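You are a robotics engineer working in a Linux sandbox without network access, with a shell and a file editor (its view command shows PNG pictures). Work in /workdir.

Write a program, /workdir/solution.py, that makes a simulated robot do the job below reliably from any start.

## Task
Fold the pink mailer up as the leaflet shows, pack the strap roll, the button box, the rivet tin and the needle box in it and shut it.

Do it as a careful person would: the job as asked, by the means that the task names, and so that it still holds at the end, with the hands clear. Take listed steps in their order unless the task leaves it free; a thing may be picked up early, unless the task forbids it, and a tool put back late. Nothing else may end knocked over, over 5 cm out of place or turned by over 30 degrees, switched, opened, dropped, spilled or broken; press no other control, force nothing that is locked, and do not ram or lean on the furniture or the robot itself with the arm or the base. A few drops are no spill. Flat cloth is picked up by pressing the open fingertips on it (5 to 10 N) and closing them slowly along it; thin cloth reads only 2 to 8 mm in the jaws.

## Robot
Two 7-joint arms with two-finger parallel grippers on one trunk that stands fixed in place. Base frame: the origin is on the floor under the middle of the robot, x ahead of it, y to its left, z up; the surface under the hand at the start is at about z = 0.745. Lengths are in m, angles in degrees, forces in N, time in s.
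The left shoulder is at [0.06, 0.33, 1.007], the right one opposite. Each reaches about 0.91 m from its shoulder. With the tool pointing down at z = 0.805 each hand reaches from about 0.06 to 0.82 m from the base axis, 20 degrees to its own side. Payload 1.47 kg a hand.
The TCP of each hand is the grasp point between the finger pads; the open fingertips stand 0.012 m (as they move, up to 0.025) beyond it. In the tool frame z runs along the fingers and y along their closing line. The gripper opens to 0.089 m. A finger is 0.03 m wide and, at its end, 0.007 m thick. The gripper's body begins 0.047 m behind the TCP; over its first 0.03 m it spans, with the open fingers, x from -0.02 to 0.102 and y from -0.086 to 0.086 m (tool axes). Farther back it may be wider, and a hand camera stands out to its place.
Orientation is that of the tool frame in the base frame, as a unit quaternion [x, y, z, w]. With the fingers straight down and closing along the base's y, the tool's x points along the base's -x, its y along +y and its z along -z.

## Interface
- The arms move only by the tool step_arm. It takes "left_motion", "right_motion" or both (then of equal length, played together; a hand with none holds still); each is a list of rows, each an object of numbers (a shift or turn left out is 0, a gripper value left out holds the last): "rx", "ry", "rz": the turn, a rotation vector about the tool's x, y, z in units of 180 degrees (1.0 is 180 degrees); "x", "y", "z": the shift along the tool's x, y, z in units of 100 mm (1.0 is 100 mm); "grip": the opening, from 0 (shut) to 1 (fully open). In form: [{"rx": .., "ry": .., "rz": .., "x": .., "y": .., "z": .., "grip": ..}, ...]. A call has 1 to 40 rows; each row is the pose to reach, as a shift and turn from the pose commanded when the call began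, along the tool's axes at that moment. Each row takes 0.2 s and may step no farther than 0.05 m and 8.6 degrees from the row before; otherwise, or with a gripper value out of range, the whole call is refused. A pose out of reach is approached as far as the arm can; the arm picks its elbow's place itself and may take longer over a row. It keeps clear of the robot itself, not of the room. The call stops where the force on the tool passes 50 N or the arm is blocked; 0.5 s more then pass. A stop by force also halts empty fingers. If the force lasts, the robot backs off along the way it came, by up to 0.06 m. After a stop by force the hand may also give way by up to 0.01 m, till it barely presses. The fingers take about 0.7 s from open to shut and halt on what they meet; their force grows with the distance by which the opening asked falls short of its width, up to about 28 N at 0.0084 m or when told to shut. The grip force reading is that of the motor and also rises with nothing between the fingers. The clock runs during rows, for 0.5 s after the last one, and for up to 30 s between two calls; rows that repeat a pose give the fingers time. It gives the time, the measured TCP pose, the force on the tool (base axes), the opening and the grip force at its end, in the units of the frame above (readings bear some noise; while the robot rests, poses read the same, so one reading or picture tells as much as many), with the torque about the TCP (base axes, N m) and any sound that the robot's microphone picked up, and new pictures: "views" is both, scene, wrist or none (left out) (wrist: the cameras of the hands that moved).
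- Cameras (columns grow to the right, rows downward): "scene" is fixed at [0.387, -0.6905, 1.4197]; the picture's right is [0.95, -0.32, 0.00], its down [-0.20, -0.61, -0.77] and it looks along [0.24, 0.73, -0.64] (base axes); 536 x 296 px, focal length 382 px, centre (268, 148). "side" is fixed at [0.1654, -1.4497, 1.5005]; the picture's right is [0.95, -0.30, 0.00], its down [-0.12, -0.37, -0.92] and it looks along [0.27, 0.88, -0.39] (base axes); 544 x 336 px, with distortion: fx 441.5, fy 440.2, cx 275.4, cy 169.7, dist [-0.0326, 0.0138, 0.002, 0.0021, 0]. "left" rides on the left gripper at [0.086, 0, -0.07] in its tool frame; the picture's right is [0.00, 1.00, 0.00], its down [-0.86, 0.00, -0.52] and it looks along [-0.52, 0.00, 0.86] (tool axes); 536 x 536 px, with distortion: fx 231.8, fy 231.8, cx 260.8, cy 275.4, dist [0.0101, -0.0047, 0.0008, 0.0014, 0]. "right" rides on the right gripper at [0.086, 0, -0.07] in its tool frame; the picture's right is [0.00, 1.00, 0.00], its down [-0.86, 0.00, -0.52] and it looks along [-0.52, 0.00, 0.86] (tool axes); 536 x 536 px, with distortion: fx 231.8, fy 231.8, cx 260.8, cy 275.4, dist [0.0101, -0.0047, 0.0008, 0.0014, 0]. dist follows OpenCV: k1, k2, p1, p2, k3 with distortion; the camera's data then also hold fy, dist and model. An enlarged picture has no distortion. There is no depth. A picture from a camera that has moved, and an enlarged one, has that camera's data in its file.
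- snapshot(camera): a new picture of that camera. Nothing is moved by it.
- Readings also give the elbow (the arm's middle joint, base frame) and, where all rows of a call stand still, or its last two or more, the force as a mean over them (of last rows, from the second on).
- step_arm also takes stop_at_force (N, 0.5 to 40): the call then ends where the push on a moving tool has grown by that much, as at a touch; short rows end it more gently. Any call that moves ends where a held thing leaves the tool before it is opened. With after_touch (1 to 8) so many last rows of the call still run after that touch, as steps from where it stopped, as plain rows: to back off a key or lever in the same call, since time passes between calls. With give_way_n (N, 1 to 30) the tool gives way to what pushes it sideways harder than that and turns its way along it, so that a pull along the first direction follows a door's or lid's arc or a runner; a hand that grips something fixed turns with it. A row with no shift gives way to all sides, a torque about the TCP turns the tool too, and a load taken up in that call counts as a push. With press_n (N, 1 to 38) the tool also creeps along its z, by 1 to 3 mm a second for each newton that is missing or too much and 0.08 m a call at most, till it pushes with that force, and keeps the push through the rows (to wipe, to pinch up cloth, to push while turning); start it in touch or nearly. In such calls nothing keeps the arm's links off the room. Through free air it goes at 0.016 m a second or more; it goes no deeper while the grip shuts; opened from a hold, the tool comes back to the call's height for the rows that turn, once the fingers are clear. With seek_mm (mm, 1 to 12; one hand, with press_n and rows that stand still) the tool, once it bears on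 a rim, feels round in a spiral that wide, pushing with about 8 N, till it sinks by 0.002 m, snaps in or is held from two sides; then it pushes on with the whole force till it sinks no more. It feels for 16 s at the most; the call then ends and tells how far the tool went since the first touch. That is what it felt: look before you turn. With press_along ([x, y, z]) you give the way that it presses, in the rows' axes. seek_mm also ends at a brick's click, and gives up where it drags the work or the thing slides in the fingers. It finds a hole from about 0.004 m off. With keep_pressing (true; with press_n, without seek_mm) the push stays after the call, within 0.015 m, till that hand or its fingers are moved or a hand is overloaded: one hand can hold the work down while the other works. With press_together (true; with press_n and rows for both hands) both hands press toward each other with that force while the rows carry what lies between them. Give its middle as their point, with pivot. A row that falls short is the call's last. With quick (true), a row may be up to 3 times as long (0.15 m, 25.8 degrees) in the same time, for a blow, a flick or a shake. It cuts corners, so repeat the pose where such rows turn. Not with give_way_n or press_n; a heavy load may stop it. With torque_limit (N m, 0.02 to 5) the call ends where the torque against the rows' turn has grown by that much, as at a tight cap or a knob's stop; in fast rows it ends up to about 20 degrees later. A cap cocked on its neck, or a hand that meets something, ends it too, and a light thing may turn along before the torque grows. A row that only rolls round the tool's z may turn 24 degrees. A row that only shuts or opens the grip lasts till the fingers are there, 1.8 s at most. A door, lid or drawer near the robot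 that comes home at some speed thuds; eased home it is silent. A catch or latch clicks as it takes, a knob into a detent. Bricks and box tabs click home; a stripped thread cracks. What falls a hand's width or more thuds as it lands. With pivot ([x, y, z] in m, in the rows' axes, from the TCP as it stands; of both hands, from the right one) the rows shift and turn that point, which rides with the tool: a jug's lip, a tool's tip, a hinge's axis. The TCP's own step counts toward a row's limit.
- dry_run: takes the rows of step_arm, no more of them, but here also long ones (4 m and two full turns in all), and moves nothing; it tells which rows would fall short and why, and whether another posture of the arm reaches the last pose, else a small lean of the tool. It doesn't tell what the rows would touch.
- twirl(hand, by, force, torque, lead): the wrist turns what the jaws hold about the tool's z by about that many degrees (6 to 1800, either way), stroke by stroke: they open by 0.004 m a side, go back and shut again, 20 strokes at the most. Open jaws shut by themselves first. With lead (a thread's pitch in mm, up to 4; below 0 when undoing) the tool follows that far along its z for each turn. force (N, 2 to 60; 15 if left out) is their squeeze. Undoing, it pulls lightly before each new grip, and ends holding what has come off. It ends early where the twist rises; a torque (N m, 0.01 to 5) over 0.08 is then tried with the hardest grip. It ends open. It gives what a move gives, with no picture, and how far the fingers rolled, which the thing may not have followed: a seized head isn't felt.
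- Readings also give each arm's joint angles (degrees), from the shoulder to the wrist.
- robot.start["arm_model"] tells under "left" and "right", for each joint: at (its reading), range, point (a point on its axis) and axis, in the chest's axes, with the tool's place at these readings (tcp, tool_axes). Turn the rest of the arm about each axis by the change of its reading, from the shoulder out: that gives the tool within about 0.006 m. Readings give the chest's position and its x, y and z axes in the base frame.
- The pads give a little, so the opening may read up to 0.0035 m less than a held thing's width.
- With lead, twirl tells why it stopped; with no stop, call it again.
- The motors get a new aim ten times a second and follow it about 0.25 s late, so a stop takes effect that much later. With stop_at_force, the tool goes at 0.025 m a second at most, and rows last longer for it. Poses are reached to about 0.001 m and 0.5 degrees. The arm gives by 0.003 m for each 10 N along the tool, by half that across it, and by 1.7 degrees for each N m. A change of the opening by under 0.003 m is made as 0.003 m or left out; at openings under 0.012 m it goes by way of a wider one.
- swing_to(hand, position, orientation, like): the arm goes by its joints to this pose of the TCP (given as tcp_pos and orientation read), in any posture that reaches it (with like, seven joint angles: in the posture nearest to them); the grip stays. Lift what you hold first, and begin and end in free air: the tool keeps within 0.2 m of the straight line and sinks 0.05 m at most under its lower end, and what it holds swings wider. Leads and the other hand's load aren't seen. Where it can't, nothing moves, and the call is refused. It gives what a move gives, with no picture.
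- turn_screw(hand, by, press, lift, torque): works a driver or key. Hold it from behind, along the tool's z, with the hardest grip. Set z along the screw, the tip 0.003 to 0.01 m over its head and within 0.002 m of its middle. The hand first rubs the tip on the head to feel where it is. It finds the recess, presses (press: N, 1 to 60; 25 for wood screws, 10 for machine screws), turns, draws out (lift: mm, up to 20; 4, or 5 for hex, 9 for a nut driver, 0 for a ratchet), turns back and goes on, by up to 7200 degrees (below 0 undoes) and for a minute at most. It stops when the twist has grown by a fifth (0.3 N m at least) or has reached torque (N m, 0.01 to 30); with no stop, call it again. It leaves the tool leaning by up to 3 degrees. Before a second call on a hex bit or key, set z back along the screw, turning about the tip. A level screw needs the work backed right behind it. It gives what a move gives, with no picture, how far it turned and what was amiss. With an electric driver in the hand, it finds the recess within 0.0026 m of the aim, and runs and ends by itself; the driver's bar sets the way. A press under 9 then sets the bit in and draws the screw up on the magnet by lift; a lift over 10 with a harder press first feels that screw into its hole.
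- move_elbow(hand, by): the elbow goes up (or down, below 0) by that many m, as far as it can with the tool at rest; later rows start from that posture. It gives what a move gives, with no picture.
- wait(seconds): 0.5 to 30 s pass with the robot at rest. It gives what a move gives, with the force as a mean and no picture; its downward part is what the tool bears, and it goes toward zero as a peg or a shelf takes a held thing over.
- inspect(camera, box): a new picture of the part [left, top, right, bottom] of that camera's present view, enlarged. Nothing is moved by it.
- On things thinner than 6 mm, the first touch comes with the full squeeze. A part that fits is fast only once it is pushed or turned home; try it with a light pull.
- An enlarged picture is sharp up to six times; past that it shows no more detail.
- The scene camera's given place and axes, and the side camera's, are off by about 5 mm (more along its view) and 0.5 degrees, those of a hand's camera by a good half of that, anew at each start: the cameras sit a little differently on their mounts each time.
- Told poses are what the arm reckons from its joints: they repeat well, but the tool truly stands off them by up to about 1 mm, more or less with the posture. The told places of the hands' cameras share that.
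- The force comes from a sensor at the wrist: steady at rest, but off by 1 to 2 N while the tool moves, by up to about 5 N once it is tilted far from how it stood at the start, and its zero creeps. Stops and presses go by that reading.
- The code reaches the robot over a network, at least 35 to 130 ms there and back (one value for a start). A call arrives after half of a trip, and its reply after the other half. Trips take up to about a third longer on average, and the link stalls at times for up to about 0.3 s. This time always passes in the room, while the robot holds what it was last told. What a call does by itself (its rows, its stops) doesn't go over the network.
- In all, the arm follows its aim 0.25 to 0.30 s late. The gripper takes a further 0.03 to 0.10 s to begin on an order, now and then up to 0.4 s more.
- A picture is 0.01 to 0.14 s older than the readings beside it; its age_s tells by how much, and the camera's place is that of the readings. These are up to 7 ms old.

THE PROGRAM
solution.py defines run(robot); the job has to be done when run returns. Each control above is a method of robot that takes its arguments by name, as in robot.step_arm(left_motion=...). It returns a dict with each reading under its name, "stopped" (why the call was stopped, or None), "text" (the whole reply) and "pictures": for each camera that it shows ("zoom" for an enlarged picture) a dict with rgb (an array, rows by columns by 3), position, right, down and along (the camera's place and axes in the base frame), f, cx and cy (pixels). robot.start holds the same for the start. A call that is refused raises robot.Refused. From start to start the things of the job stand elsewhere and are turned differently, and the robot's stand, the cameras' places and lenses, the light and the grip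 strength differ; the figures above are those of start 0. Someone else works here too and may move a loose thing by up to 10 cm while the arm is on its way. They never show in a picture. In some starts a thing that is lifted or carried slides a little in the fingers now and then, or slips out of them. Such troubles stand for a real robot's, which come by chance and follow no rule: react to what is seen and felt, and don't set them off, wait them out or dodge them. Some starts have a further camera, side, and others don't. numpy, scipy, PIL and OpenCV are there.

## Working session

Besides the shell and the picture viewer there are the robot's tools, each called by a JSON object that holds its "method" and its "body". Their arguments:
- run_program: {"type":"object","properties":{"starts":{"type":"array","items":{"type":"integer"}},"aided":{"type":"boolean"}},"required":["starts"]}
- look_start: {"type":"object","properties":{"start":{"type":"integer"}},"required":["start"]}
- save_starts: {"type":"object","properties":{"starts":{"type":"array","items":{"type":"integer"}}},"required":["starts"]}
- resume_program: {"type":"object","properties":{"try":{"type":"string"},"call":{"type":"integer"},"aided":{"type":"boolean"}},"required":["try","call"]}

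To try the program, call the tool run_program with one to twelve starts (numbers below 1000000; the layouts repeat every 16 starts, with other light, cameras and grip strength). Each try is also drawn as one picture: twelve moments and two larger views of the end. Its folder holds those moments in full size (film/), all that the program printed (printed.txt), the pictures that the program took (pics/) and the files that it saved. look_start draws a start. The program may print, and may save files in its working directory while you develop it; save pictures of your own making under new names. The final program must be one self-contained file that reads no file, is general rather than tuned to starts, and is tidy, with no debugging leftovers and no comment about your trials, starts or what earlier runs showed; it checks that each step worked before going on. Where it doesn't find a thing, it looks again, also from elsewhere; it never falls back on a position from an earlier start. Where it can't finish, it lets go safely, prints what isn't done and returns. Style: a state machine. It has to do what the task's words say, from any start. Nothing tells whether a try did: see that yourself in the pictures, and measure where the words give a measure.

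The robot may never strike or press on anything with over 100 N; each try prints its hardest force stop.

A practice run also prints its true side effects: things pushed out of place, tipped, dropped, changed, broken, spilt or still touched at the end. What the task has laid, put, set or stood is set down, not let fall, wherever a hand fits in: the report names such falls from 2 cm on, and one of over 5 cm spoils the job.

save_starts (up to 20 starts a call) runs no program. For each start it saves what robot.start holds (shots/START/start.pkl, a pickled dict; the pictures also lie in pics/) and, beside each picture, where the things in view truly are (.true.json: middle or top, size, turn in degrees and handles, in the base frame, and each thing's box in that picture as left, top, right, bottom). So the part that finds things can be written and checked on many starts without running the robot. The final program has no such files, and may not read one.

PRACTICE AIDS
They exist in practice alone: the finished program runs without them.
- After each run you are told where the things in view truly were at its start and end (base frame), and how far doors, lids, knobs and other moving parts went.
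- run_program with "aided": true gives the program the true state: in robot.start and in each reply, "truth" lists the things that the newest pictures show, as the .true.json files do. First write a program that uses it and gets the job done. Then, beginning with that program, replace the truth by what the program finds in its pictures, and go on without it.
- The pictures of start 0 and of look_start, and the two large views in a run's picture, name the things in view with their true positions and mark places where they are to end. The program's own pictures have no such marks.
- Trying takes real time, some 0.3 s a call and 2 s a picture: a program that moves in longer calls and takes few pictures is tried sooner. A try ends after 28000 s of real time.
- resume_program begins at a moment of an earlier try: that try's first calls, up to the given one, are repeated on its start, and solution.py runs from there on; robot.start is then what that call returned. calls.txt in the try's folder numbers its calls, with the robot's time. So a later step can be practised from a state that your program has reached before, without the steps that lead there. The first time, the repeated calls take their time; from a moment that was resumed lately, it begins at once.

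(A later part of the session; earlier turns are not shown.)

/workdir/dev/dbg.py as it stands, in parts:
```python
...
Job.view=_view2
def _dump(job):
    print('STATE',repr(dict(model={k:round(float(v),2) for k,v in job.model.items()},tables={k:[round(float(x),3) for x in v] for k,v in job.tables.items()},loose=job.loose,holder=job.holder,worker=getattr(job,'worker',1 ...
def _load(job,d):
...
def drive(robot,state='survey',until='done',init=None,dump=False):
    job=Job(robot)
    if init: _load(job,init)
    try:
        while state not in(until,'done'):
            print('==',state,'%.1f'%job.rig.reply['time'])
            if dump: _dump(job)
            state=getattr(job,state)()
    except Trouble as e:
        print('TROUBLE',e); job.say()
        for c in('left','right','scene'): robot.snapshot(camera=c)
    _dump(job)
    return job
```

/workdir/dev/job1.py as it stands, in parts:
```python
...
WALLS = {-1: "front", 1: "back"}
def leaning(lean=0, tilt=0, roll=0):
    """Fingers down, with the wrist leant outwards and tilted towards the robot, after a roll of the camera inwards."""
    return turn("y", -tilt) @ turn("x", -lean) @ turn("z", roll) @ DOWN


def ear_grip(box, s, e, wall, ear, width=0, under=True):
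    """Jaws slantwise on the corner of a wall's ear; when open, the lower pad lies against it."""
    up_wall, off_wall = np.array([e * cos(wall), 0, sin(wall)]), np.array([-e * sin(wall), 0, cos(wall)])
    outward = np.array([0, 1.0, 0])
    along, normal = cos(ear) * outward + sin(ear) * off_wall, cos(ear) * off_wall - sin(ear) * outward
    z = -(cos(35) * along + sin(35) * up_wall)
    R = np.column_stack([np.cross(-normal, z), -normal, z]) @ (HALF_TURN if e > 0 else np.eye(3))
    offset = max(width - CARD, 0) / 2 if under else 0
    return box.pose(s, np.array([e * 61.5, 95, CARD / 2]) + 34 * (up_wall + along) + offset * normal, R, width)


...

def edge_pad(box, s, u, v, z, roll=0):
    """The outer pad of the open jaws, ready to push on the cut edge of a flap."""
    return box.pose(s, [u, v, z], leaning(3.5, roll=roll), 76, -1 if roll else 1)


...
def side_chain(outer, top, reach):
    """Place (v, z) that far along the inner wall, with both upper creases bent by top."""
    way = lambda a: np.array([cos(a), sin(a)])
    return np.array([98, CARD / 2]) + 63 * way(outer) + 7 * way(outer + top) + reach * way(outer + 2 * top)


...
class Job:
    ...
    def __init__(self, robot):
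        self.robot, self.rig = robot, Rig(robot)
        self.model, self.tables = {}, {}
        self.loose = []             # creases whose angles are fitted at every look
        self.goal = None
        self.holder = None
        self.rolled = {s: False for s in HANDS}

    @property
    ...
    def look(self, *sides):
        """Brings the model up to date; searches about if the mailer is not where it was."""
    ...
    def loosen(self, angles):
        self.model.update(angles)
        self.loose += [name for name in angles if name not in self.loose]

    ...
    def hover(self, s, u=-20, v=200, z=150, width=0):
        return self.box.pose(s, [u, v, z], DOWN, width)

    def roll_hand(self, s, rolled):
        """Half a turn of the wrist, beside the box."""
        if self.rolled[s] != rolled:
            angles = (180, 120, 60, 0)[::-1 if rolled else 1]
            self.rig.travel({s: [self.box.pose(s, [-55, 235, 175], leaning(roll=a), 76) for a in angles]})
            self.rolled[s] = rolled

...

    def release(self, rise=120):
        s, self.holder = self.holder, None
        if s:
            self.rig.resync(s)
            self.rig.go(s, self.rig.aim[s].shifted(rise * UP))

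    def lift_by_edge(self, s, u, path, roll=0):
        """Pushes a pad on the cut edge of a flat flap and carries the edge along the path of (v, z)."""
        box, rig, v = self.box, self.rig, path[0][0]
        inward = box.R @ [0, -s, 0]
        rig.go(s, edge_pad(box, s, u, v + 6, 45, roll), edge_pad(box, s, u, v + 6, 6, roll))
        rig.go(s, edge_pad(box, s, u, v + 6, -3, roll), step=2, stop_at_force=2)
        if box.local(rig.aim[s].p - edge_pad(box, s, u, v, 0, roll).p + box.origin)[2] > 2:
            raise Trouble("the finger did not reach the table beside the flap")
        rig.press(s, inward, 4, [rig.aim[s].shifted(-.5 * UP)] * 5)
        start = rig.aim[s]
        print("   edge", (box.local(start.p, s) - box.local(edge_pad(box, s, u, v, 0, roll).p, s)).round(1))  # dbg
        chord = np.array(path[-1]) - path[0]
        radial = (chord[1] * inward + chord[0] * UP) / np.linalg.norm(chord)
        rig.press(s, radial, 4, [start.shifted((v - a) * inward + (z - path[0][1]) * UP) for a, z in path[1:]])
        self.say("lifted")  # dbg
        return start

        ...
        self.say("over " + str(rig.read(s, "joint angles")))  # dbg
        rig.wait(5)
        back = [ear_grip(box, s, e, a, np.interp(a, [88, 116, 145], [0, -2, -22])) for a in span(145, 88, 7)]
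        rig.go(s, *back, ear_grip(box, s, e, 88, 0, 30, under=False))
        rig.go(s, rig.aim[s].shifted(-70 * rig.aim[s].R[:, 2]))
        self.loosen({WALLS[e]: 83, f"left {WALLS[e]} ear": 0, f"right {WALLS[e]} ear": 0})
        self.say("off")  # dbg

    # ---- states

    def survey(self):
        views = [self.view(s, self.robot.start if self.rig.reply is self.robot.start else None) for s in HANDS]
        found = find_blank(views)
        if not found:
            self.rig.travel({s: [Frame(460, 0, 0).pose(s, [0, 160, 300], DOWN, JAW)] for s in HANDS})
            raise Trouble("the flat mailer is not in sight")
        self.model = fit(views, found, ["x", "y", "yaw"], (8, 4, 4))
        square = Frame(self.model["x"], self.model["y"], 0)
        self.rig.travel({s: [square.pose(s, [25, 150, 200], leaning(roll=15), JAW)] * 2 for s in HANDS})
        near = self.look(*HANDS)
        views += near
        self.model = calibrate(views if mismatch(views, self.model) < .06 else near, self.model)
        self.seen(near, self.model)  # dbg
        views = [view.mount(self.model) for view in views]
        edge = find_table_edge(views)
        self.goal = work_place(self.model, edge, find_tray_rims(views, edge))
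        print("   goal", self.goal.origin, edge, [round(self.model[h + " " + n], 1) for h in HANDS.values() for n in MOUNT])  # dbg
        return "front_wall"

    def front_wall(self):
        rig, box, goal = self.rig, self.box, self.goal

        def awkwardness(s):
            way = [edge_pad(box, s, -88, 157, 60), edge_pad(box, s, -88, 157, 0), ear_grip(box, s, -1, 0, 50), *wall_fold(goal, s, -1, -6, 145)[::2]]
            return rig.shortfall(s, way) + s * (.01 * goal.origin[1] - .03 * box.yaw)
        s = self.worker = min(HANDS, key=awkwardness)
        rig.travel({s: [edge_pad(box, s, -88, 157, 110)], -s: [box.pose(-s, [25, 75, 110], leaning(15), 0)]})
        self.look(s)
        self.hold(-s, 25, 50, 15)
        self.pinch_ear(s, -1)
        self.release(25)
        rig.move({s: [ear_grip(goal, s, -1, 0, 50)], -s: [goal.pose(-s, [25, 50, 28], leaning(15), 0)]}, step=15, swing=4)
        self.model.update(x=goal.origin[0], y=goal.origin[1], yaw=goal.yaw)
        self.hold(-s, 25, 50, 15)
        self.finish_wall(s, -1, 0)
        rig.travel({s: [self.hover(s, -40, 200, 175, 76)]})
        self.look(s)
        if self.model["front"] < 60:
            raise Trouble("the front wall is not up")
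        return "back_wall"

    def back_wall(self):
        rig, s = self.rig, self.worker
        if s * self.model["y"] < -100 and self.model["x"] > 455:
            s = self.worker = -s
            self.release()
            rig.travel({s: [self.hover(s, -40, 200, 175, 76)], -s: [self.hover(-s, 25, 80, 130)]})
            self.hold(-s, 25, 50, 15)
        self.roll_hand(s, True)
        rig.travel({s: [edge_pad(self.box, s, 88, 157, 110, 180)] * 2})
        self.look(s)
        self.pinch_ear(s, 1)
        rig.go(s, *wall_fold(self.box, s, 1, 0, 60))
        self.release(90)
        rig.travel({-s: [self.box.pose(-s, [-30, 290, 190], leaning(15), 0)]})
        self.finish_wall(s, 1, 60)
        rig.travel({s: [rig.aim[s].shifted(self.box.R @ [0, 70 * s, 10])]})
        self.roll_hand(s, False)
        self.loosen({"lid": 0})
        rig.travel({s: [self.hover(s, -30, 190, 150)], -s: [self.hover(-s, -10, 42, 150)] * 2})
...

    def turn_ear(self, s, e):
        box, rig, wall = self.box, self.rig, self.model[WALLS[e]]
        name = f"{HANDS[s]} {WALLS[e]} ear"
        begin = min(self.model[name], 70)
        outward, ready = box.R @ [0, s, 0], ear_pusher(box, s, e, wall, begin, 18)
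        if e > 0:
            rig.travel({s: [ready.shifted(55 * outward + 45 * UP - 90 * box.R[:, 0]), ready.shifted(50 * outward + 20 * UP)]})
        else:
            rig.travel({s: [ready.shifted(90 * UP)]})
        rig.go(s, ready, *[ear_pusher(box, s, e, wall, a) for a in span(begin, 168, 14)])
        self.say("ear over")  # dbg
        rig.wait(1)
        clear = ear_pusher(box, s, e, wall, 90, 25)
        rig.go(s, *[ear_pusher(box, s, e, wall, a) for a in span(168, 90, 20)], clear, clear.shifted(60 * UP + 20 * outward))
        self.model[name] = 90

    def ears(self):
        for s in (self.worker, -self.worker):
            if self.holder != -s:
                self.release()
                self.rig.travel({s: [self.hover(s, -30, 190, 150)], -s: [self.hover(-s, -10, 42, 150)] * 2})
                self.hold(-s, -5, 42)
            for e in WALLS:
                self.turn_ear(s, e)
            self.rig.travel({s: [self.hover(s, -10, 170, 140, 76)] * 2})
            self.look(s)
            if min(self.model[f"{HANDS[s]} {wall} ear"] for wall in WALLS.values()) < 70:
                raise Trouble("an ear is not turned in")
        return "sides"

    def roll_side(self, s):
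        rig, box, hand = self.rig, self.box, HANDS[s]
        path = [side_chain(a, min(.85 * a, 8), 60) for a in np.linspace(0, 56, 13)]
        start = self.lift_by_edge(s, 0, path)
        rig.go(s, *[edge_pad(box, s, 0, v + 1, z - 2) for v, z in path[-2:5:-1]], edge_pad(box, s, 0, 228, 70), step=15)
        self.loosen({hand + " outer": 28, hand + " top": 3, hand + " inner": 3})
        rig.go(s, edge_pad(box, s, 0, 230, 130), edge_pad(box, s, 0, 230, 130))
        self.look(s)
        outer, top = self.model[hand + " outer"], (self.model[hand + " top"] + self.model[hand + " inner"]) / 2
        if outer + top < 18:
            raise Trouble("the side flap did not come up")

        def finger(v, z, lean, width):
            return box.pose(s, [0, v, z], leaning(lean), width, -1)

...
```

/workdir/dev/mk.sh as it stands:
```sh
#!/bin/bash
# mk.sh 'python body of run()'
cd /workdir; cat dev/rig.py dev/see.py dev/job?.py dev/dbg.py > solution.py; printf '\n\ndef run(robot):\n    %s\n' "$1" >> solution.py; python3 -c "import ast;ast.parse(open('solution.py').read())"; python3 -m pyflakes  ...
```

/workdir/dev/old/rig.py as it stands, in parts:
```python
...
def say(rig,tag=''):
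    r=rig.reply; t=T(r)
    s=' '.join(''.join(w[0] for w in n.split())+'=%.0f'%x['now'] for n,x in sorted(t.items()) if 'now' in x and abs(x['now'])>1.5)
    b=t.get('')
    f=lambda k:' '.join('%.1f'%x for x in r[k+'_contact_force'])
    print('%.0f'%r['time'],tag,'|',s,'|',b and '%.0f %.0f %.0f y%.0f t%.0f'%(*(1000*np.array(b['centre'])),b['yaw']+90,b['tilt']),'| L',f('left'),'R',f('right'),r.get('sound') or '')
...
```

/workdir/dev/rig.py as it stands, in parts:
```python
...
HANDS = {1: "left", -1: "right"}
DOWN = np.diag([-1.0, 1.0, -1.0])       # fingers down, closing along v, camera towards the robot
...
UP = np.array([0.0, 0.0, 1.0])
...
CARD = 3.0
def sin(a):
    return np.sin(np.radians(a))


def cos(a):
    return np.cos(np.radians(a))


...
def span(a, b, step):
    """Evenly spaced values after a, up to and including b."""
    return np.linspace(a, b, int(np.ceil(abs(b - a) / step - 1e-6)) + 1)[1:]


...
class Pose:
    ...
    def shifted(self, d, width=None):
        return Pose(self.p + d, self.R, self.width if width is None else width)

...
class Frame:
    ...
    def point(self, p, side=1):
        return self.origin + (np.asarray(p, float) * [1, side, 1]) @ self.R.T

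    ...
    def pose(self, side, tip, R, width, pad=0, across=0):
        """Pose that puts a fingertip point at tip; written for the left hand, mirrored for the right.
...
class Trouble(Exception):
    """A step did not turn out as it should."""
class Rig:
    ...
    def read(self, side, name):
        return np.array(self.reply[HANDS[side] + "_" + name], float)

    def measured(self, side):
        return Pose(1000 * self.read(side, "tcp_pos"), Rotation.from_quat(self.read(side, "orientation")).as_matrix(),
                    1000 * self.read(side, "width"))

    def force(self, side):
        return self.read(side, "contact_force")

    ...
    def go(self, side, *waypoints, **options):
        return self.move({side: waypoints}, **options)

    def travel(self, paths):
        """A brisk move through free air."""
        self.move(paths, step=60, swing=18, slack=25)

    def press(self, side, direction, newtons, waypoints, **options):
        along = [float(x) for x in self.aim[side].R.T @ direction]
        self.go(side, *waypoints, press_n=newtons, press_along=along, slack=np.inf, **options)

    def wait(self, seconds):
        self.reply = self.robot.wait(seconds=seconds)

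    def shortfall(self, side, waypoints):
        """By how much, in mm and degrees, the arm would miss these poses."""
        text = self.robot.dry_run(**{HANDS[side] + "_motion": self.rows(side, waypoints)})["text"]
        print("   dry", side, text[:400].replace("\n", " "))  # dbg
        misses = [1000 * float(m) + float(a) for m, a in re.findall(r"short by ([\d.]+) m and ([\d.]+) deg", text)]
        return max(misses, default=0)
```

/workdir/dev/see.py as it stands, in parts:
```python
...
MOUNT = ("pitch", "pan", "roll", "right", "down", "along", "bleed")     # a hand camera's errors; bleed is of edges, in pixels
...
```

{"method": "run_program", "body": {"starts": [1,3,6,9], "aided": true}}

```text
start 1: the program ran to its end; ended at 24 s after 19 calls; force stops 0; side effects: order box is still touched; picture: runs/021_start1/film.png
truly, at the start (base frame, m): pink mailer middle [0.422, 0.03, 0.746], turned -85.0 degrees; strap roll middle [0.502, 0.355, 0.76], turned -93.0 degrees; pink mailer inside top [0.426, 0.03, 0.748], turned -85.0 degrees; button box middle [0.412, 0.365, 0.759], turned -99.0 degrees; rivet tin middle [0.503, -0.32, 0.759], turned -67.0 degrees; needle box middle [0.418, -0.35, 0.758], turned -73.0 degrees; pink mailer right inner wall middle [0.437, -0.169, 0.746], turned to 0.0 degrees (shut 90.0, open 0.0); pink mailer right wall top middle [0.435, -0.135, 0.746], turned to 0.0 degrees (shut 90.0, open 0.0); pink mailer right outer wall middle [0.432, -0.1, 0.746], turned to 0.0 degrees (shut 90.0, open 0.0); pink mailer right back ear middle [0.523, -0.085, 0.746], turned to 0.0 degrees (shut 90.0, open 0.0); pink mailer right front ear middle [0.34, -0.1, 0.746], turned to -0.0 degrees (shut 90.0,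 open 0.0); notions tray middle [0.461, -0.335, 0.75], turned -70.0 degrees; pink mailer right lid wing middle [0.615, -0.066, 0.746], turned to 0.0 degrees (shut 90.0, open 0.0); pink mailer left wall top middle [0.409, 0.194, 0.746], turned to 0.0 degrees (shut 90.0, open 0.0); pink mailer left inner wall middle [0.406, 0.228, 0.746], turned to 0.0 degrees (shut 90.0, open 0.0); pink mailer left outer wall middle [0.411, 0.159, 0.746], turned to 0.0 degrees (shut 90.0, open 0.0)
truly, at the end (base frame, m): pink mailer middle [0.423, 0.029, 0.746], turned -86.0 degrees; strap roll middle [0.502, 0.355, 0.76], turned -93.0 degrees; pink mailer inside top [0.427, 0.029, 0.748], turned -86.0 degrees; button box middle [0.412, 0.365, 0.759], turned -99.0 degrees; rivet tin middle [0.503, -0.32, 0.759], turned -67.0 degrees; needle box middle [0.418, -0.35, 0.758], turned -73.0 degrees; pink mailer right front ear middle [0.34, -0.098, 0.756], turned to 19.7 degrees (shut 90.0, open 0.0); pink mailer left outer wall middle [0.413, 0.158, 0.746], turned to 0.0 degrees (shut 90.0, open 0.0); pink mailer back wall middle [0.516, 0.036, 0.746], turned to 0.0 degrees (shut 90.0, open 0.0); pink mailer left back ear middle [0.505, 0.158, 0.747], turned to 0.0 degrees (shut 90.0, open 0.0); pink mailer left wall top middle [0.41, 0.193, 0.747], turned to -0.0 degrees (shut 90.0, open 0.0); pink mailer right wall top middle [0.435, -0.136, 0.747], turned to -0.0 degrees (shut 90.0, open 0.0); pink mailer front wall middle [0.33, 0.022, 0.747], turned to 0.1 degrees (shut 90.0, open 0.0); pink mailer right inner wall middle [0.438, -0.17, 0.747], turned to -0.0 degrees (shut 90.0, open 0.0); pink mailer right outer wall middle [0.433, -0.101, 0.746], turned to 0.0 degrees (shut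 90.0, open 0.0); pink mailer left front ear middle [0.322, 0.144, 0.747], turned to 0.0 degrees (shut 90.0, open 0.0)
truly, parts that move: pink mailer right inner wall turns from 90 (shut) to 0 (open) degrees: 0 at the start, 0 to 0 on the way, -0 at the end; pink mailer right wall top turns from 90 (shut) to 0 (open) degrees: 0 at the start, 0 to 0 on the way, -0 at the end; pink mailer right outer wall turns from 90 (shut) to 0 (open) degrees: 0 at the start, 0 to 0 on the way, 0 at the end; pink mailer right back ear turns from 90 (shut) to 0 (open) degrees: 0 at the start, 0 to 0 on the way, 0 at the end; pink mailer right front ear turns from 90 (shut) to 0 (open) degrees: -0 at the start, -0 to 48.9 on the way, 19.7 at the end; pink mailer right lid wing turns from 90 (shut) to 0 (open) degrees: 0 at the start, 0 to 0 on the way, 0 at the end; pink mailer left wall top turns from 90 (shut) to 0 (open) degrees: 0 at the start, 0 to 0 on the way, -0 at the end; pink mailer left inner wall turns from 90 (shut) to 0 (open) degrees: 0 at the start, 0 to 0 on the way, -0 at the end
== survey 0.0
2 SEEN 422.4 27.3 y4.1  mis 0.01 |  | 422 30 746 y5 t0 | L -0.1 0.3 -0.3 R 0.0 -0.1 -0.1 
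2 SEEN 421.2 29.4 y4.4  mis 0.00 |  | 422 30 746 y5 t0 | L -0.1 0.3 -0.3 R 0.0 -0.1 -0.1 
   goal [440.          23.39042845 745.        ] 249.0 [np.float64(0.4), np.float64(-0.3), np.float64(0.3), np.float64(1.5), np.float64(0.5), np.float64(-1.1), np.float64(-0.0), np.float64(-0.0), np.float64(0.1), np.float64(0.4), np.float64(3.9), np.float64(-1.8), np.float64(0.2), np.float64(-0.2)]
== front_wall 1.7
   dry 1 left hand would fall short: row 3, 4, 5 (row 3: the arm would meet the robot's body; short by 0.009 m and 13.0 degrees; another posture of the arm reaches the last pose)
   dry -1 every row is in reach
8 SEEN 419.3 29.1 y4.4  mis 0.00 |  | 422 30 746 y5 t0 | L -0.1 -0.2 0.2 R -0.1 0.2 0.2 
12 hold |  | 422 29 746 y5 t0 | L -6.0 4.2 19.3 R 0.0 0.0 0.2 
   edge [-0.8  1.6 -0.8]
19 lifted | rfe=49 | 423 29 746 y4 t0 | L -5.1 4.2 19.0 R -1.4 -2.4 1.4 
   SHORT right hand out of reach, approached as far as the arm can: row 8 (row 8: the arm would meet the robot's body; short by 0.021 m and 0.0 degrees)
TROUBLE a pose is out of reach
24  | rfe=20 | 423 29 746 y4 t0 | L -4.6 4.0 18.9 R 0.0 -0.1 0.1 
STATE {'model': {'x': 419.3, 'y': 29.05, 'yaw': 4.35, 'left pitch': 0.43, 'left pan': -0.28, 'left roll': 0.27, 'left right': 1.48, 'left down': 0.52, 'left along': -1.08, 'left bleed': -0.01, 'right pitch': -0.03, 'right pan': 0.08, 'right roll': 0.41, 'right right': 3.88, 'right down': -1.83, 'right along': 0.21, 'right bleed': -0.23}, 'tables': {'left': [-0.152, -0.131, 4.914], 'right': [-0.153, -0.119, 5.149]}, 'loose': [], 'holder': 1, 'worker': -1}

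start 3: the program ran to its end; ended at 36 s after 27 calls; force stops 0; side effects: order box is still touched; order box left front ear is still touched; picture: runs/021_start3/film.png
truly, at the start (base frame, m): pink mailer middle [0.449, -0.065, 0.746], turned -57.0 degrees; strap roll middle [0.55, 0.288, 0.76], turned -72.0 degrees; pink mailer inside top [0.453, -0.063, 0.748], turned -57.0 degrees; button box middle [0.463, 0.264, 0.759], turned -77.0 degrees; rivet tin middle [0.552, -0.401, 0.759], turned -74.0 degrees; needle box middle [0.464, -0.421, 0.758], turned -80.0 degrees; pink mailer left back ear middle [0.461, 0.088, 0.746], turned to 0.0 degrees (shut 90.0, open 0.0); pink mailer left inner wall middle [0.342, 0.103, 0.746], turned to 0.0 degrees (shut 90.0, open 0.0); pink mailer left wall top middle [0.361, 0.074, 0.746], turned to 0.0 degrees (shut 90.0, open 0.0); pink mailer left lid wing middle [0.546, 0.128, 0.746], turned to 0.0 degrees (shut 90.0, open 0.0); pink mailer left outer wall middle [0.38, 0.045, 0.746], turned to 0.0 degrees (shut 90.0, open 0.0); trim tray middle [0.507, 0.276, 0.75], turned -74.0 degrees; pink mailer back wall middle [0.528, -0.015, 0.746], turned to -0.0 degrees (shut 90.0, open 0.0); pink mailer lid middle [0.605, 0.034, 0.746], turned to -0.0 degrees (shut 90.0, open 0.0); pink mailer left front ear middle [0.306, -0.011, 0.746], turned to -0.0 degrees (shut 90.0, open 0.0); pink mailer right front ear middle [0.438, -0.217, 0.746], turned to -0.0 degrees (shut 90.0, open 0.0)
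truly, at the end (base frame, m): pink mailer middle [0.442, -0.082, 0.748], turned -90.0 degrees; strap roll middle [0.55, 0.288, 0.76], turned -72.0 degrees; pink mailer inside top [0.446, -0.082, 0.749], turned -90.0 degrees; button box middle [0.463, 0.264, 0.759], turned -77.0 degrees; rivet tin middle [0.552, -0.401, 0.759], turned -74.0 degrees; needle box middle [0.464, -0.421, 0.758], turned -80.0 degrees; pink mailer left front ear middle [0.357, 0.033, 0.774], turned to 42.3 degrees (shut 90.0, open 0.0); pink mailer right outer wall middle [0.442, -0.212, 0.748], turned to 0.1 degrees (shut 90.0, open 0.0); pink mailer back wall middle [0.536, -0.083, 0.747], turned to 1.2 degrees (shut 90.0, open 0.0); pink mailer right back ear middle [0.534, -0.205, 0.747], turned to 0.1 degrees (shut 90.0, open 0.0); pink mailer left outer wall middle [0.443, 0.048, 0.748], turned to 0.0 degrees (shut 90.0, open 0.0); pink mailer left wall top middle [0.443, 0.082, 0.748], turned to -0.0 degrees (shut 90.0, open 0.0); pink mailer right wall top middle [0.442, -0.247, 0.748], turned to 0.0 degrees (shut 90.0, open 0.0); pink mailer front wall middle [0.351, -0.082, 0.757], turned to 13.1 degrees (shut 90.0, open 0.0); pink mailer left inner wall middle [0.443, 0.117, 0.748], turned to -0.0 degrees (shut 90.0, open 0.0); pink mailer right front ear middle [0.351, -0.205, 0.756], turned to 0.0 degrees (shut 90.0, open 0.0)
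truly, parts that move: pink mailer left back ear turns from 90 (shut) to 0 (open) degrees: 0 at the start, 0 to 0 on the way, 0 at the end; pink mailer left inner wall turns from 90 (shut) to 0 (open) degrees: 0 at the start, 0 to 0 on the way, -0 at the end; pink mailer left wall top turns from 90 (shut) to 0 (open) degrees: 0 at the start, 0 to 0 on the way, -0 at the end; pink mailer left lid wing turns from 90 (shut) to 0 (open) degrees: 0 at the start, 0 to 0 on the way, 0 at the end; pink mailer left outer wall turns from 90 (shut) to 0 (open) degrees: 0 at the start, 0 to 0 on the way, 0 at the end; pink mailer back wall turns from 90 (shut) to 0 (open) degrees: -0 at the start, -0 to 1.2 on the way, 1.2 at the end; pink mailer lid turns from 90 (shut) to 0 (open) degrees: -0 at the start, -0 to -0 on the way, -0 at the end; pink mailer left front ear turns from 90 (shut) to 0 (open) degrees: -0 at the start, -0 to 50.4 on the way, 42.3 at the end
== survey 0.0
2 SEEN 451.6 -64.3 y32.1  mis 0.01 |  | 449 -65 746 y33 t0 | L -0.1 0.0 -0.3 R 0.6 -0.2 -0.2 
2 SEEN 450.8 -65.5 y32.6  mis 0.00 |  | 449 -65 746 y33 t0 | L -0.1 0.0 -0.3 R 0.6 -0.2 -0.2 
   goal [440.         -80.49056846 745.        ] 300.0 [np.float64(0.1), np.float64(-0.4), np.float64(0.1), np.float64(0.6), np.float64(-2.1), np.float64(-2.5), np.float64(-0.2), np.float64(-0.5), np.float64(-0.3), np.float64(0.0), np.float64(1.5), np.float64(0.3), np.float64(0.0), np.float64(-0.4)]
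== front_wall 1.6
   dry 1 every row is in reach
   dry -1 right hand would fall short: row 4 (row 4: the arm would meet the robot's body; short by 0.007 m and 2.0 degrees; another posture of the arm reaches the last pose)
8 SEEN 449.2 -67.2 y32.6  mis 0.00 |  | 449 -65 746 y33 t0 | L -0.4 0.1 0.4 R 0.7 0.0 -0.2 
12 hold |  | 450 -65 746 y33 t0 | L 0.1 -0.1 0.3 R -4.9 -5.2 21.5 
   edge [-0.2  1.3  0.1]
19 lifted | lfe=50 | 450 -65 746 y33 t0 | L -2.2 1.6 1.6 R -3.2 -4.2 18.8 
26 pinch 3.3 | lfe=50 | 451 -65 746 y33 t0 | L 0.3 0.1 2.1 R -2.7 -4.0 19.0 
32 hold | lfe=50 | 441 -82 746 y-1 t0 | L 1.8 0.9 0.0 R -6.6 -5.4 20.8 
   SHORT stopped in row 5 (left hand): the arm was blocked (forearm on something outside); the commanded pose is now the measured one
TROUBLE a hand ran into something
36  | f=13 lfe=42 | 442 -82 748 y0 t1 | L 0.4 2.0 0.3 R 0.5 -0.4 2.4 
STATE {'model': {'x': 440.0, 'y': -80.49, 'yaw': 0.0, 'left pitch': 0.13, 'left pan': -0.38, 'left roll': 0.12, 'left right': 0.59, 'left down': -2.13, 'left along': -2.45, 'left bleed': -0.15, 'right pitch': -0.54, 'right pan': -0.25, 'right roll': 0.01, 'right right': 1.45, 'right down': 0.31, 'right along': 0.04, 'right bleed': -0.41}, 'tables': {'left': [-0.092, -0.165, 4.978], 'right': [-0.086, -0.16, 5.192]}, 'loose': [], 'holder': -1, 'worker': 1}

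start 6: the program ran to its end; ended at 36 s after 27 calls; force stops 0; side effects: order box is still touched; order box left front ear is still touched; picture: runs/021_start6/film.png
truly, at the start (base frame, m): pink mailer middle [0.579, -0.148, 0.746], turned -99.0 degrees; strap roll middle [0.643, 0.185, 0.76], turned -94.0 degrees; pink mailer inside top [0.583, -0.148, 0.748], turned -99.0 degrees; button box middle [0.554, 0.195, 0.759], turned -100.0 degrees; rivet tin middle [0.635, -0.505, 0.759], turned -113.0 degrees; needle box middle [0.555, -0.466, 0.758], turned -119.0 degrees; pink mailer right front ear middle [0.469, -0.254, 0.746], turned to -0.0 degrees (shut 90.0, open 0.0); pink mailer left front ear middle [0.508, -0.012, 0.746], turned to -0.0 degrees (shut 90.0, open 0.0); pink mailer left inner wall middle [0.61, 0.049, 0.746], turned to 0.0 degrees (shut 90.0, open 0.0); pink mailer right wall top middle [0.553, -0.31, 0.746], turned to 0.0 degrees (shut 90.0, open 0.0); pink mailer right outer wall middle [0.558, -0.276, 0.746], turned to 0.0 degrees (shut 90.0, open 0.0); trim tray middle [0.598, 0.19, 0.75], turned -97.0 degrees; pink mailer right inner wall middle [0.547, -0.344, 0.746], turned to 0.0 degrees (shut 90.0, open 0.0); pink mailer left wall top middle [0.605, 0.015, 0.746], turned to 0.0 degrees (shut 90.0, open 0.0); pink mailer front wall middle [0.487, -0.133, 0.746], turned to 0.0 degrees (shut 90.0, open 0.0); pink mailer left outer wall middle [0.599, -0.019, 0.746], turned to 0.0 degrees (shut 90.0, open 0.0)
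truly, at the end (base frame, m): pink mailer middle [0.473, -0.129, 0.747], turned -91.0 degrees; strap roll middle [0.643, 0.185, 0.76], turned -94.0 degrees; pink mailer inside top [0.477, -0.129, 0.748], turned -91.0 degrees; button box middle [0.554, 0.195, 0.759], turned -100.0 degrees; rivet tin middle [0.635, -0.505, 0.759], turned -113.0 degrees; needle box middle [0.555, -0.466, 0.758], turned -119.0 degrees; pink mailer left front ear middle [0.399, -0.009, 0.777], turned to 28.5 degrees (shut 90.0, open 0.0); pink mailer right outer wall middle [0.471, -0.259, 0.747], turned to 0.1 degrees (shut 90.0, open 0.0); pink mailer back wall middle [0.566, -0.13, 0.746], turned to 0.3 degrees (shut 90.0, open 0.0); pink mailer left outer wall middle [0.474, 0.001, 0.747], turned to 0.0 degrees (shut 90.0, open 0.0); pink mailer right back ear middle [0.563, -0.252, 0.747], turned to 0.2 degrees (shut 90.0, open 0.0); pink mailer left wall top middle [0.474, 0.036, 0.747], turned to 0.0 degrees (shut 90.0, open 0.0); pink mailer left inner wall middle [0.475, 0.07, 0.747], turned to -0.0 degrees (shut 90.0, open 0.0); pink mailer right wall top middle [0.471, -0.294, 0.747], turned to 0.0 degrees (shut 90.0, open 0.0); pink mailer front wall middle [0.388, -0.128, 0.768], turned to 42.1 degrees (shut 90.0, open 0.0); pink mailer right front ear middle [0.388, -0.25, 0.768], turned to 0.1 degrees (shut 90.0, open 0.0)
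truly, parts that move: pink mailer right front ear turns from 90 (shut) to 0 (open) degrees: -0 at the start, -0 to 0.1 on the way, 0.1 at the end; pink mailer left front ear turns from 90 (shut) to 0 (open) degrees: -0 at the start, -0 to 52.5 on the way, 28.5 at the end; pink mailer left inner wall turns from 90 (shut) to 0 (open) degrees: 0 at the start, 0 to 0 on the way, -0 at the end; pink mailer right wall top turns from 90 (shut) to 0 (open) degrees: 0 at the start, 0 to 0 on the way, 0 at the end; pink mailer right outer wall turns from 90 (shut) to 0 (open) degrees: 0 at the start, 0 to 0.1 on the way, 0.1 at the end; pink mailer right inner wall turns from 90 (shut) to 0 (open) degrees: 0 at the start, 0 to 0 on the way, -0 at the end; pink mailer left wall top turns from 90 (shut) to 0 (open) degrees: 0 at the start, 0 to 0 on the way, 0 at the end; pink mailer front wall turns from 90 (shut) to 0 (open) degrees: 0 at the start, 0 to 42.1 on the way, 42.1 at the end
== survey 0.0
2 SEEN 579.1 -147.1 y-9.7  mis 0.01 |  | 579 -148 746 y-9 t0 | L -0.2 -0.2 0.4 R 0.0 0.1 -0.2 
2 SEEN 579.4 -147.2 y-9.0  mis 0.01 |  | 579 -148 746 y-9 t0 | L -0.2 -0.2 0.4 R 0.0 0.1 -0.2 
   goal [ 471.         -126.24563465  745.        ] 399.0 [np.float64(0.0), np.float64(0.2), np.float64(-0.1), np.float64(-0.5), np.float64(-0.8), np.float64(-3.7), np.float64(-0.8), np.float64(0.0), np.float64(0.2), np.float64(-0.0), np.float64(0.4), np.float64(2.7), np.float64(2.0), np.float64(-0.6)]
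== front_wall 2.0
   dry 1 every row is in reach
   dry -1 every row is in reach
8 SEEN 578.1 -146.4 y-8.9  mis 0.01 |  | 579 -148 746 y-9 t0 | L -0.3 0.0 -0.3 R 0.1 -0.1 -0.4 
13 hold |  | 580 -147 746 y-9 t0 | L 0.0 -0.1 -0.1 R -6.1 -4.1 20.5 
   edge [ 0.6  1.2 -0.8]
19 lifted | lfe=52 | 580 -147 746 y-9 t0 | L 0.1 2.8 1.9 R -5.1 -3.5 18.8 
26 pinch 3.3 | lfe=51 | 580 -147 746 y-9 t0 | L -2.7 2.8 0.9 R -4.2 -3.1 18.6 
33 hold | lfe=50 | 472 -129 746 y-1 t0 | L 0.5 1.2 -1.1 R -7.5 -5.5 22.3 
   SHORT stopped in row 10 (left hand): the arm was blocked (forearm on something outside); the commanded pose is now the measured one
TROUBLE a hand ran into something
36  | f=42 lfe=28 | 473 -129 747 y-1 t0 | L 0.0 0.4 -1.1 R -1.2 -0.3 3.1 
STATE {'model': {'x': 471.0, 'y': -126.25, 'yaw': 0.0, 'left pitch': 0.02, 'left pan': 0.17, 'left roll': -0.11, 'left right': -0.45, 'left down': -0.82, 'left along': -3.67, 'left bleed': -0.8, 'right pitch': 0.01, 'right pan': 0.15, 'right roll': -0.02, 'right right': 0.35, 'right down': 2.69, 'right along': 2.0, 'right bleed': -0.63}, 'tables': {'left': [-0.052, -0.216, 5.361], 'right': [-0.076, -0.171, 5.294]}, 'loose': [], 'holder': -1, 'worker': 1}

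start 9: the program ran to its end; ended at 27 s after 21 calls; force stops 0; side effects: order box is still touched; picture: runs/021_start9/film.png
truly, at the start (base frame, m): pink mailer middle [0.522, 0.032, 0.746], turned -119.0 degrees; strap roll middle [0.614, 0.369, 0.76], turned -83.0 degrees; pink mailer inside top [0.526, 0.03, 0.748], turned -119.0 degrees; button box middle [0.525, 0.363, 0.759], turned -88.0 degrees; rivet tin middle [0.596, -0.335, 0.759], turned -94.0 degrees; needle box middle [0.507, -0.325, 0.758], turned -99.0 degrees; pink mailer left front ear middle [0.502, 0.184, 0.746], turned to -0.0 degrees (shut 90.0, open 0.0); pink mailer right inner wall middle [0.425, -0.142, 0.746], turned to 0.0 degrees (shut 90.0, open 0.0); pink mailer right wall top middle [0.442, -0.112, 0.746], turned to 0.0 degrees (shut 90.0, open 0.0); pink mailer front wall middle [0.442, 0.078, 0.746], turned to 0.0 degrees (shut 90.0, open 0.0); pink mailer right outer wall middle [0.459, -0.081, 0.746], turned to 0.0 degrees (shut 90.0, open 0.0); pink mailer left outer wall middle [0.586, 0.146, 0.746], turned to 0.0 degrees (shut 90.0, open 0.0); pink mailer left wall top middle [0.603, 0.176, 0.746], turned to 0.0 degrees (shut 90.0, open 0.0); pink mailer right back ear middle [0.543, -0.119, 0.746], turned to 0.0 degrees (shut 90.0, open 0.0); pink mailer left inner wall middle [0.62, 0.206, 0.746], turned to 0.0 degrees (shut 90.0, open 0.0); pink mailer right front ear middle [0.383, -0.03, 0.746], turned to -0.0 degrees (shut 90.0, open 0.0)
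truly, at the end (base frame, m): pink mailer middle [0.524, 0.031, 0.746], turned -119.0 degrees; strap roll middle [0.614, 0.369, 0.76], turned -83.0 degrees; pink mailer inside top [0.527, 0.029, 0.748], turned -119.0 degrees; button box middle [0.525, 0.363, 0.759], turned -88.0 degrees; rivet tin middle [0.596, -0.335, 0.759], turned -94.0 degrees; needle box middle [0.507, -0.325, 0.758], turned -99.0 degrees; pink mailer right front ear middle [0.384, -0.031, 0.747], turned to -0.0 degrees (shut 90.0, open 0.0); pink mailer left outer wall middle [0.587, 0.145, 0.746], turned to 0.0 degrees (shut 90.0, open 0.0); pink mailer back wall middle [0.605, -0.014, 0.746], turned to 0.0 degrees (shut 90.0, open 0.0); pink mailer left back ear middle [0.664, 0.093, 0.747], turned to 0.0 degrees (shut 90.0, open 0.0); pink mailer left wall top middle [0.604, 0.175, 0.747], turned to -0.0 degrees (shut 90.0, open 0.0); pink mailer right outer wall middle [0.46, -0.082, 0.746], turned to 0.0 degrees (shut 90.0, open 0.0); pink mailer right wall top middle [0.443, -0.113, 0.747], turned to -0.0 degrees (shut 90.0, open 0.0); pink mailer front wall middle [0.443, 0.077, 0.747], turned to 0.0 degrees (shut 90.0, open 0.0); pink mailer left front ear middle [0.504, 0.183, 0.747], turned to 0.0 degrees (shut 90.0, open 0.0); pink mailer right inner wall middle [0.427, -0.142, 0.747], turned to -0.0 degrees (shut 90.0, open 0.0)
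truly, parts that move: pink mailer left front ear turns from 90 (shut) to 0 (open) degrees: -0 at the start, -0 to -0 on the way, 0 at the end; pink mailer right inner wall turns from 90 (shut) to 0 (open) degrees: 0 at the start, 0 to 0 on the way, -0 at the end; pink mailer right wall top turns from 90 (shut) to 0 (open) degrees: 0 at the start, 0 to 0 on the way, -0 at the end; pink mailer front wall turns from 90 (shut) to 0 (open) degrees: 0 at the start, 0 to 0 on the way, 0 at the end; pink mailer right outer wall turns from 90 (shut) to 0 (open) degrees: 0 at the start, 0 to 0 on the way, 0 at the end; pink mailer left outer wall turns from 90 (shut) to 0 (open) degrees: 0 at the start, 0 to 0 on the way, 0 at the end; pink mailer left wall top turns from 90 (shut) to 0 (open) degrees: 0 at the start, 0 to 0 on the way, -0 at the end; pink mailer right back ear turns from 90 (shut) to 0 (open) degrees: 0 at the start, 0 to 0 on the way, 0 at the end
== survey 0.0
2 SEEN 521.3 31.6 y-29.2  mis 0.01 |  | 522 32 746 y-29 t0 | L 0.3 -0.2 0.0 R -0.3 0.1 0.4 
2 SEEN 522.5 32.1 y-29.1  mis 0.00 |  | 522 32 746 y-29 t0 | L 0.3 -0.2 0.0 R -0.3 0.1 0.4 
   goal [440.          20.06457597 745.        ] 348.0 [np.float64(-0.1), np.float64(0.1), np.float64(0.1), np.float64(-0.3), np.float64(0.4), np.float64(-1.8), np.float64(-0.6), np.float64(-0.1), np.float64(0.0), np.float64(0.2), np.float64(0.4), np.float64(3.2), np.float64(-1.8), np.float64(-0.5)]
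== front_wall 1.7
   dry 1 left hand would fall short: row 4, 5 (row 4: the arm would meet the robot's body; short by 0.018 m and 3.0 degrees; another posture of the arm reaches the last pose)
   dry -1 every row is in reach
8 SEEN 521.9 32.4 y-29.1  mis 0.00 |  | 522 32 746 y-29 t0 | L 0.0 0.1 -0.2 R -0.3 0.1 0.2 
13 hold |  | 524 31 746 y-29 t0 | L -4.6 4.3 18.7 R -0.3 -0.1 0.3 
   edge [-0.1  2.5  0.1]
20 lifted |  | 524 31 746 y-29 t0 | L -4.5 2.6 19.4 R -0.3 -0.1 0.2 
27 pinch 0.0 |  | 524 31 746 y-29 t0 | L -4.1 4.1 19.1 R -0.2 -0.2 0.3 
TROUBLE the ear is not between the pads
27  |  | 524 31 746 y-29 t0 | L -4.1 4.1 19.1 R -0.2 -0.2 0.3 
STATE {'model': {'x': 521.87, 'y': 32.36, 'yaw': -29.13, 'left pitch': -0.14, 'left pan': 0.05, 'left roll': 0.08, 'left right': -0.27, 'left down': 0.4, 'left along': -1.79, 'left bleed': -0.61, 'right pitch': -0.12, 'right pan': 0.04, 'right roll': 0.2, 'right right': 0.39, 'right down': 3.15, 'right along': -1.79, 'right bleed': -0.48}, 'tables': {'left': [-0.081, -0.133, 5.175], 'right': [-0.045, -0.142, 5.09]}, 'loose': [], 'holder': 1, 'worker': -1}
```

```bash
cd /workdir; python3 - <<'E'
s=open('dev/job1.py').read()
def cut(s,a,b,new):
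    i=s.index(a); j=s.index(b,i); return s[:i]+new+s[j:]
s=cut(s,'def ear_grip','def edge_pad','''def wall_pusher(box, s, u, z):
    """Shut fingers, with the lower edge of their far side at (u, z), in front of the front wall."""
    return box.pose(s, [u, 62, z], DOWN, 0, across=-15)


def front_face(wall, reach):
    """Place (u, z) on the front wall's outside."""
    return np.array([-61.5, CARD / 2]) + reach * np.array([-cos(wall), sin(wall)]) - CARD / 2 * np.array([sin(wall), cos(wall)])


def ear_grip(box, s, wall, ear, width=0, under=True):
    """Jaws slantwise on the corner of the back wall's ear; when open, the lower pad lies against it."""
    up_wall, off_wall = np.array([cos(wall), 0, sin(wall)]), np.array([-sin(wall), 0, cos(wall)])
    outward = np.array([0, 1.0, 0])
    along, normal = cos(ear) * outward + sin(ear) * off_wall, cos(ear) * off_wall - sin(ear) * outward
    z = -(cos(35) * along + sin(35) * up_wall)
    R = np.column_stack([np.cross(normal, z), normal, z])
    offset = max(width - CARD, 0) / 2 if under else 0
    return box.pose(s, np.array([61.5, 95, CARD / 2]) + 34 * (up_wall + along) + offset * normal, R, width)


def wall_fold(box, s, start, end):
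    """Poses that swing the back wall by its ear, which is bent so that the hand stays clear of table and card."""
    return [ear_grip(box, s, a, np.interp(a, [0, 30, 90, 145], [50, 35, 10, -22])) for a in span(start, end, 6)]


''')
s=cut(s,'    def lift_by_edge','    # ---- states','''    def lift_by_edge(self, s, finger, path, newtons):
        """Pushes a finger on the cut edge of a flat flap and carries that edge along a path.

        The path's points are (distance outwards, height), and finger gives the pose for such a point."""
        rig, edge = self.rig, path[0][0]
        inward = finger(0, 0).p - finger(1, 0).p
        rig.go(s, finger(edge + 6, 45), finger(edge + 6, 6))
        touched = rig.go(s, finger(edge + 6, -3), step=2, stop_at_force=2)
        if rig.aim[s].p[2] > finger(edge, 2.2).p[2]:
            raise Trouble("the finger did not reach the table beside the flap")
        rig.press(s, inward, newtons, [rig.aim[s].shifted(.2 * UP if touched else 2 * UP)] * 9)
        start = rig.aim[s]
        self.say("edge " + str(((start.p - finger(edge, 0).p) @ self.box.R).round(1)))  # dbg
        if -rig.force(s) @ inward < newtons / 2 or (start.p - finger(edge, 0).p) @ inward > 6:
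            raise Trouble("the flap's edge was not felt")
        chord = np.array(path[-1]) - path[0]
        radial = (chord[1] * inward + chord[0] * UP) / np.linalg.norm(chord)
        path = [.7 * np.array(path[0]) + .3 * np.array(path[1]), *path[1:]]
        rig.press(s, radial, newtons, [start.shifted((edge - d) * inward + z * UP) for d, z in path])
        self.say("lifted")  # dbg
        if np.linalg.norm(rig.force(s)) < 1:
            raise Trouble("the flap slipped off the finger")

''')
s=cut(s,'    def front_wall','    def turn_ear','''    def front_wall(self):
        """Lifts the front wall by its edge and pushes it far past upright, so that the crease sets."""
        rig, s = self.rig, self.worker
        self.take_hold(-s, 28, 50, 15, wall_pusher(self.box, s, -70, 130))
        box = self.box
        pusher = lambda wall, reach: wall_pusher(box, s, *front_face(wall, reach))
        arc = [(61.5 + 62.5 * cos(a), 62.5 * sin(a)) for a in np.linspace(0, 50, 9)]
        self.lift_by_edge(s, lambda d, z: wall_pusher(box, s, -d, z), arc, 8)
        slide = [wall_pusher(box, s, u, z - drop) for a, drop in ((58, 3), (68, 8), (79, 13)) for u, z in [front_face(a, 62.5)]]
        rig.go(s, *slide, pusher(90, 48))
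        self.say("90")  # dbg
        rig.go(s, *[pusher(a, 48) for a in span(90, 160, 9)])
        self.say("160")  # dbg
        rig.wait(3)
        rig.go(s, *[pusher(a, 48) for a in span(160, 90, 14)], wall_pusher(box, s, -85, 52), wall_pusher(box, s, -85, 100))
        self.loosen({"front": 86})
        self.release()
        rig.travel({s: [box.pose(s, [-61.5, 45, 125], leaning(roll=a), 36) for a in (45, 90, 90)], -s: [self.hover(-s, 0, 230)]})
        self.look(s)
        if self.model["front"] < 65:
            raise Trouble("the front wall is not up")
        return "place"

    def place(self):
        """Takes the front wall from above and draws the blank to where it is to be folded."""
        rig, s, box, goal = self.rig, self.worker, self.box, self.goal
        grip = lambda at, z, width: at.pose(s, [-61.5, 45, z], leaning(roll=90), width)
        rig.go(s, grip(box, 85, 36), grip(box, 32, 36), grip(box, 32, 15), grip(box, 32, 0), grip(box, 32, 0))
        self.say("pinch %.1f" % rig.measured(s).width)  # dbg
        if not 1.8 < rig.measured(s).width < 5.5:
            raise Trouble("the front wall is not between the pads")
        rig.go(s, grip(goal, 32.5, 0), step=18, swing=5)
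        self.model.update(x=goal.origin[0], y=goal.origin[1], yaw=goal.yaw)
        rig.go(s, grip(goal, 32.5, 30), grip(goal, 32.5, 30), grip(goal, 110, 30))
        self.say("placed")  # dbg
        return "back_wall"

    def back_wall(self):
        """Raises a back ear, takes it in the jaws and folds the wall far past upright by it."""
        rig, s = self.rig, self.worker
        rig.travel({s: [self.box.pose(s, [20, 170, 130], leaning(roll=140), 76), edge_pad(self.box, s, 88, 157, 110, 180)]})
        self.take_hold(-s, 25, 50, 15, rig.aim[s])
        box, outward = self.box, self.box.R @ [0, s, 0]
        arc = [(95 + 56.5 * cos(a), 56.5 * sin(a)) for a in np.linspace(0, 52, 9)]
        self.lift_by_edge(s, lambda v, z: edge_pad(box, s, 88, v, z, 180), arc, 4)
        rig.go(s, rig.aim[s].shifted(40 * outward), step=15)
        fork = ear_grip(box, s, 0, 50, 40)
        rig.go(s, fork.shifted(55 * outward + 10 * UP), fork.shifted(52 * outward - 11 * UP))
        rig.go(s, fork.shifted(18 * outward - 11 * UP), fork, step=10)
        rig.go(s, *[ear_grip(box, s, 0, 50, width) for width in (30, 20, 13, 0, 0)])
        self.say("pinch %.1f" % rig.measured(s).width)  # dbg
        if not 1.8 < rig.measured(s).width < 5.5:
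            raise Trouble("the ear is not between the pads")
        rig.go(s, *wall_fold(box, s, 0, 60))
        self.say("60 " + str(rig.read(s, "joint angles")) + str(rig.read(s, "elbow")))  # dbg
        self.release(90)
        rig.travel({-s: [box.pose(-s, [-30, 290, 190], leaning(15), 0)]})
        rig.go(s, *wall_fold(box, s, 60, 145), slack=12)
        self.say("over " + str(rig.read(s, "joint angles")) + str(rig.read(s, "elbow")))  # dbg
        rig.wait(5)
        upright = [ear_grip(box, s, a, np.interp(a, [88, 116, 145], [0, -2, -22])) for a in span(145, 88, 7)]
        rig.go(s, *upright, ear_grip(box, s, 88, 0, 30, under=False))
        rig.go(s, rig.aim[s].shifted(-70 * rig.aim[s].R[:, 2]))
        self.loosen({"back": 83, "lid": 0, **{f"{hand} {wall} ear": 0 for hand in HANDS.values() for wall in WALLS.values()}})
        self.say("off")  # dbg
        unroll = [box.pose(s, [-55, 235, 175], leaning(roll=a), 0) for a in (180, 120, 60, 0)]
        rig.travel({s: [rig.aim[s].shifted(70 * outward + 10 * UP), *unroll], -s: [self.hover(-s, -10, 80, 150)]})
        self.look(-s)
        if self.model["back"] < 60:
            raise Trouble("the back wall is not up")
        return "ears"

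''')
s=cut(s,'    def roll_hand','    def release','''    def take_hold(self, s, u, v, lean, lookout):
        """One hand presses the floor down with shut fingers and keeps pressing; the other watches from its lookout."""
        rig = self.rig
        at = lambda z: self.box.pose(s, [u, v, z + 7 * sin(lean)], leaning(lean), 0)
        if self.holder != s:
            self.release()
            rig.travel({s: [at(110)] * 2, -s: [lookout]})
            self.look(-s)
            rig.go(s, at(90), at(9))
            if not rig.go(s, at(-4), step=3, stop_at_force=3):
                raise Trouble("the floor was not felt")
            rig.press(s, -UP, 20, [rig.aim[s]] * 4, keep_pressing=True)
            self.holder = s
        else:
            rig.travel({-s: [lookout] * 2})
        self.look(-s)
        if np.linalg.norm((rig.measured(s).p - at(CARD).p)[:2]) > 10:
            raise Trouble("the mailer is not under the holding hand as planned")

''')
s=s.replace('        self.rolled = {s: False for s in HANDS}\n','').replace('        self.holder = None\n','        self.holder, self.worker = None, 1\n',1)
s=s.replace('''        return "front_wall"''','''        self.worker = 1 if self.goal.origin[1] > 0 else -1
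        return "front_wall"''')
s=s.replace('''edge, [round(self.model[h + " " + n], 1) for h in HANDS.values() for n in MOUNT])''','edge)')
s=cut(s,'            if self.holder != -s:\n                self.release()\n                self.rig.travel({s: [self.hover(s, -30, 190','            for e in WALLS:','''            self.take_hold(-s, -5, 42, 0, self.hover(s, -10, 180, 140))
''')
s=s.replace('''        path = [side_chain(a, min(.85 * a, 8), 60) for a in np.linspace(0, 56, 13)]
        start = self.lift_by_edge(s, 0, path)''','''        path = [side_chain(a, min(.85 * a, 8), 60) - [0, CARD / 2] for a in np.linspace(0, 56, 13)]
        self.lift_by_edge(s, lambda v, z: edge_pad(box, s, 0, v, z), path, 4)''')
open('dev/job1.py','w').write(s)
s=open('dev/rig.py').read(); s=s[:s.index('\n    def shortfall')]; open('dev/rig.py','w').write(s)
s=open('dev/dbg.py').read(); s=s.replace("    _dump(job)\n    return job","    return job").replace("def _dump(job):\n    print('STATE',repr(","def _dump(job,state):\n    open('state_%s.txt'%state,'w').write(repr(").replace("if dump: _dump(job)","_dump(job,state)"); open('dev/dbg.py','w').write(s)
E
dev/mk.sh "drive(robot,until='ears')"
```

```text
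(no output)
```

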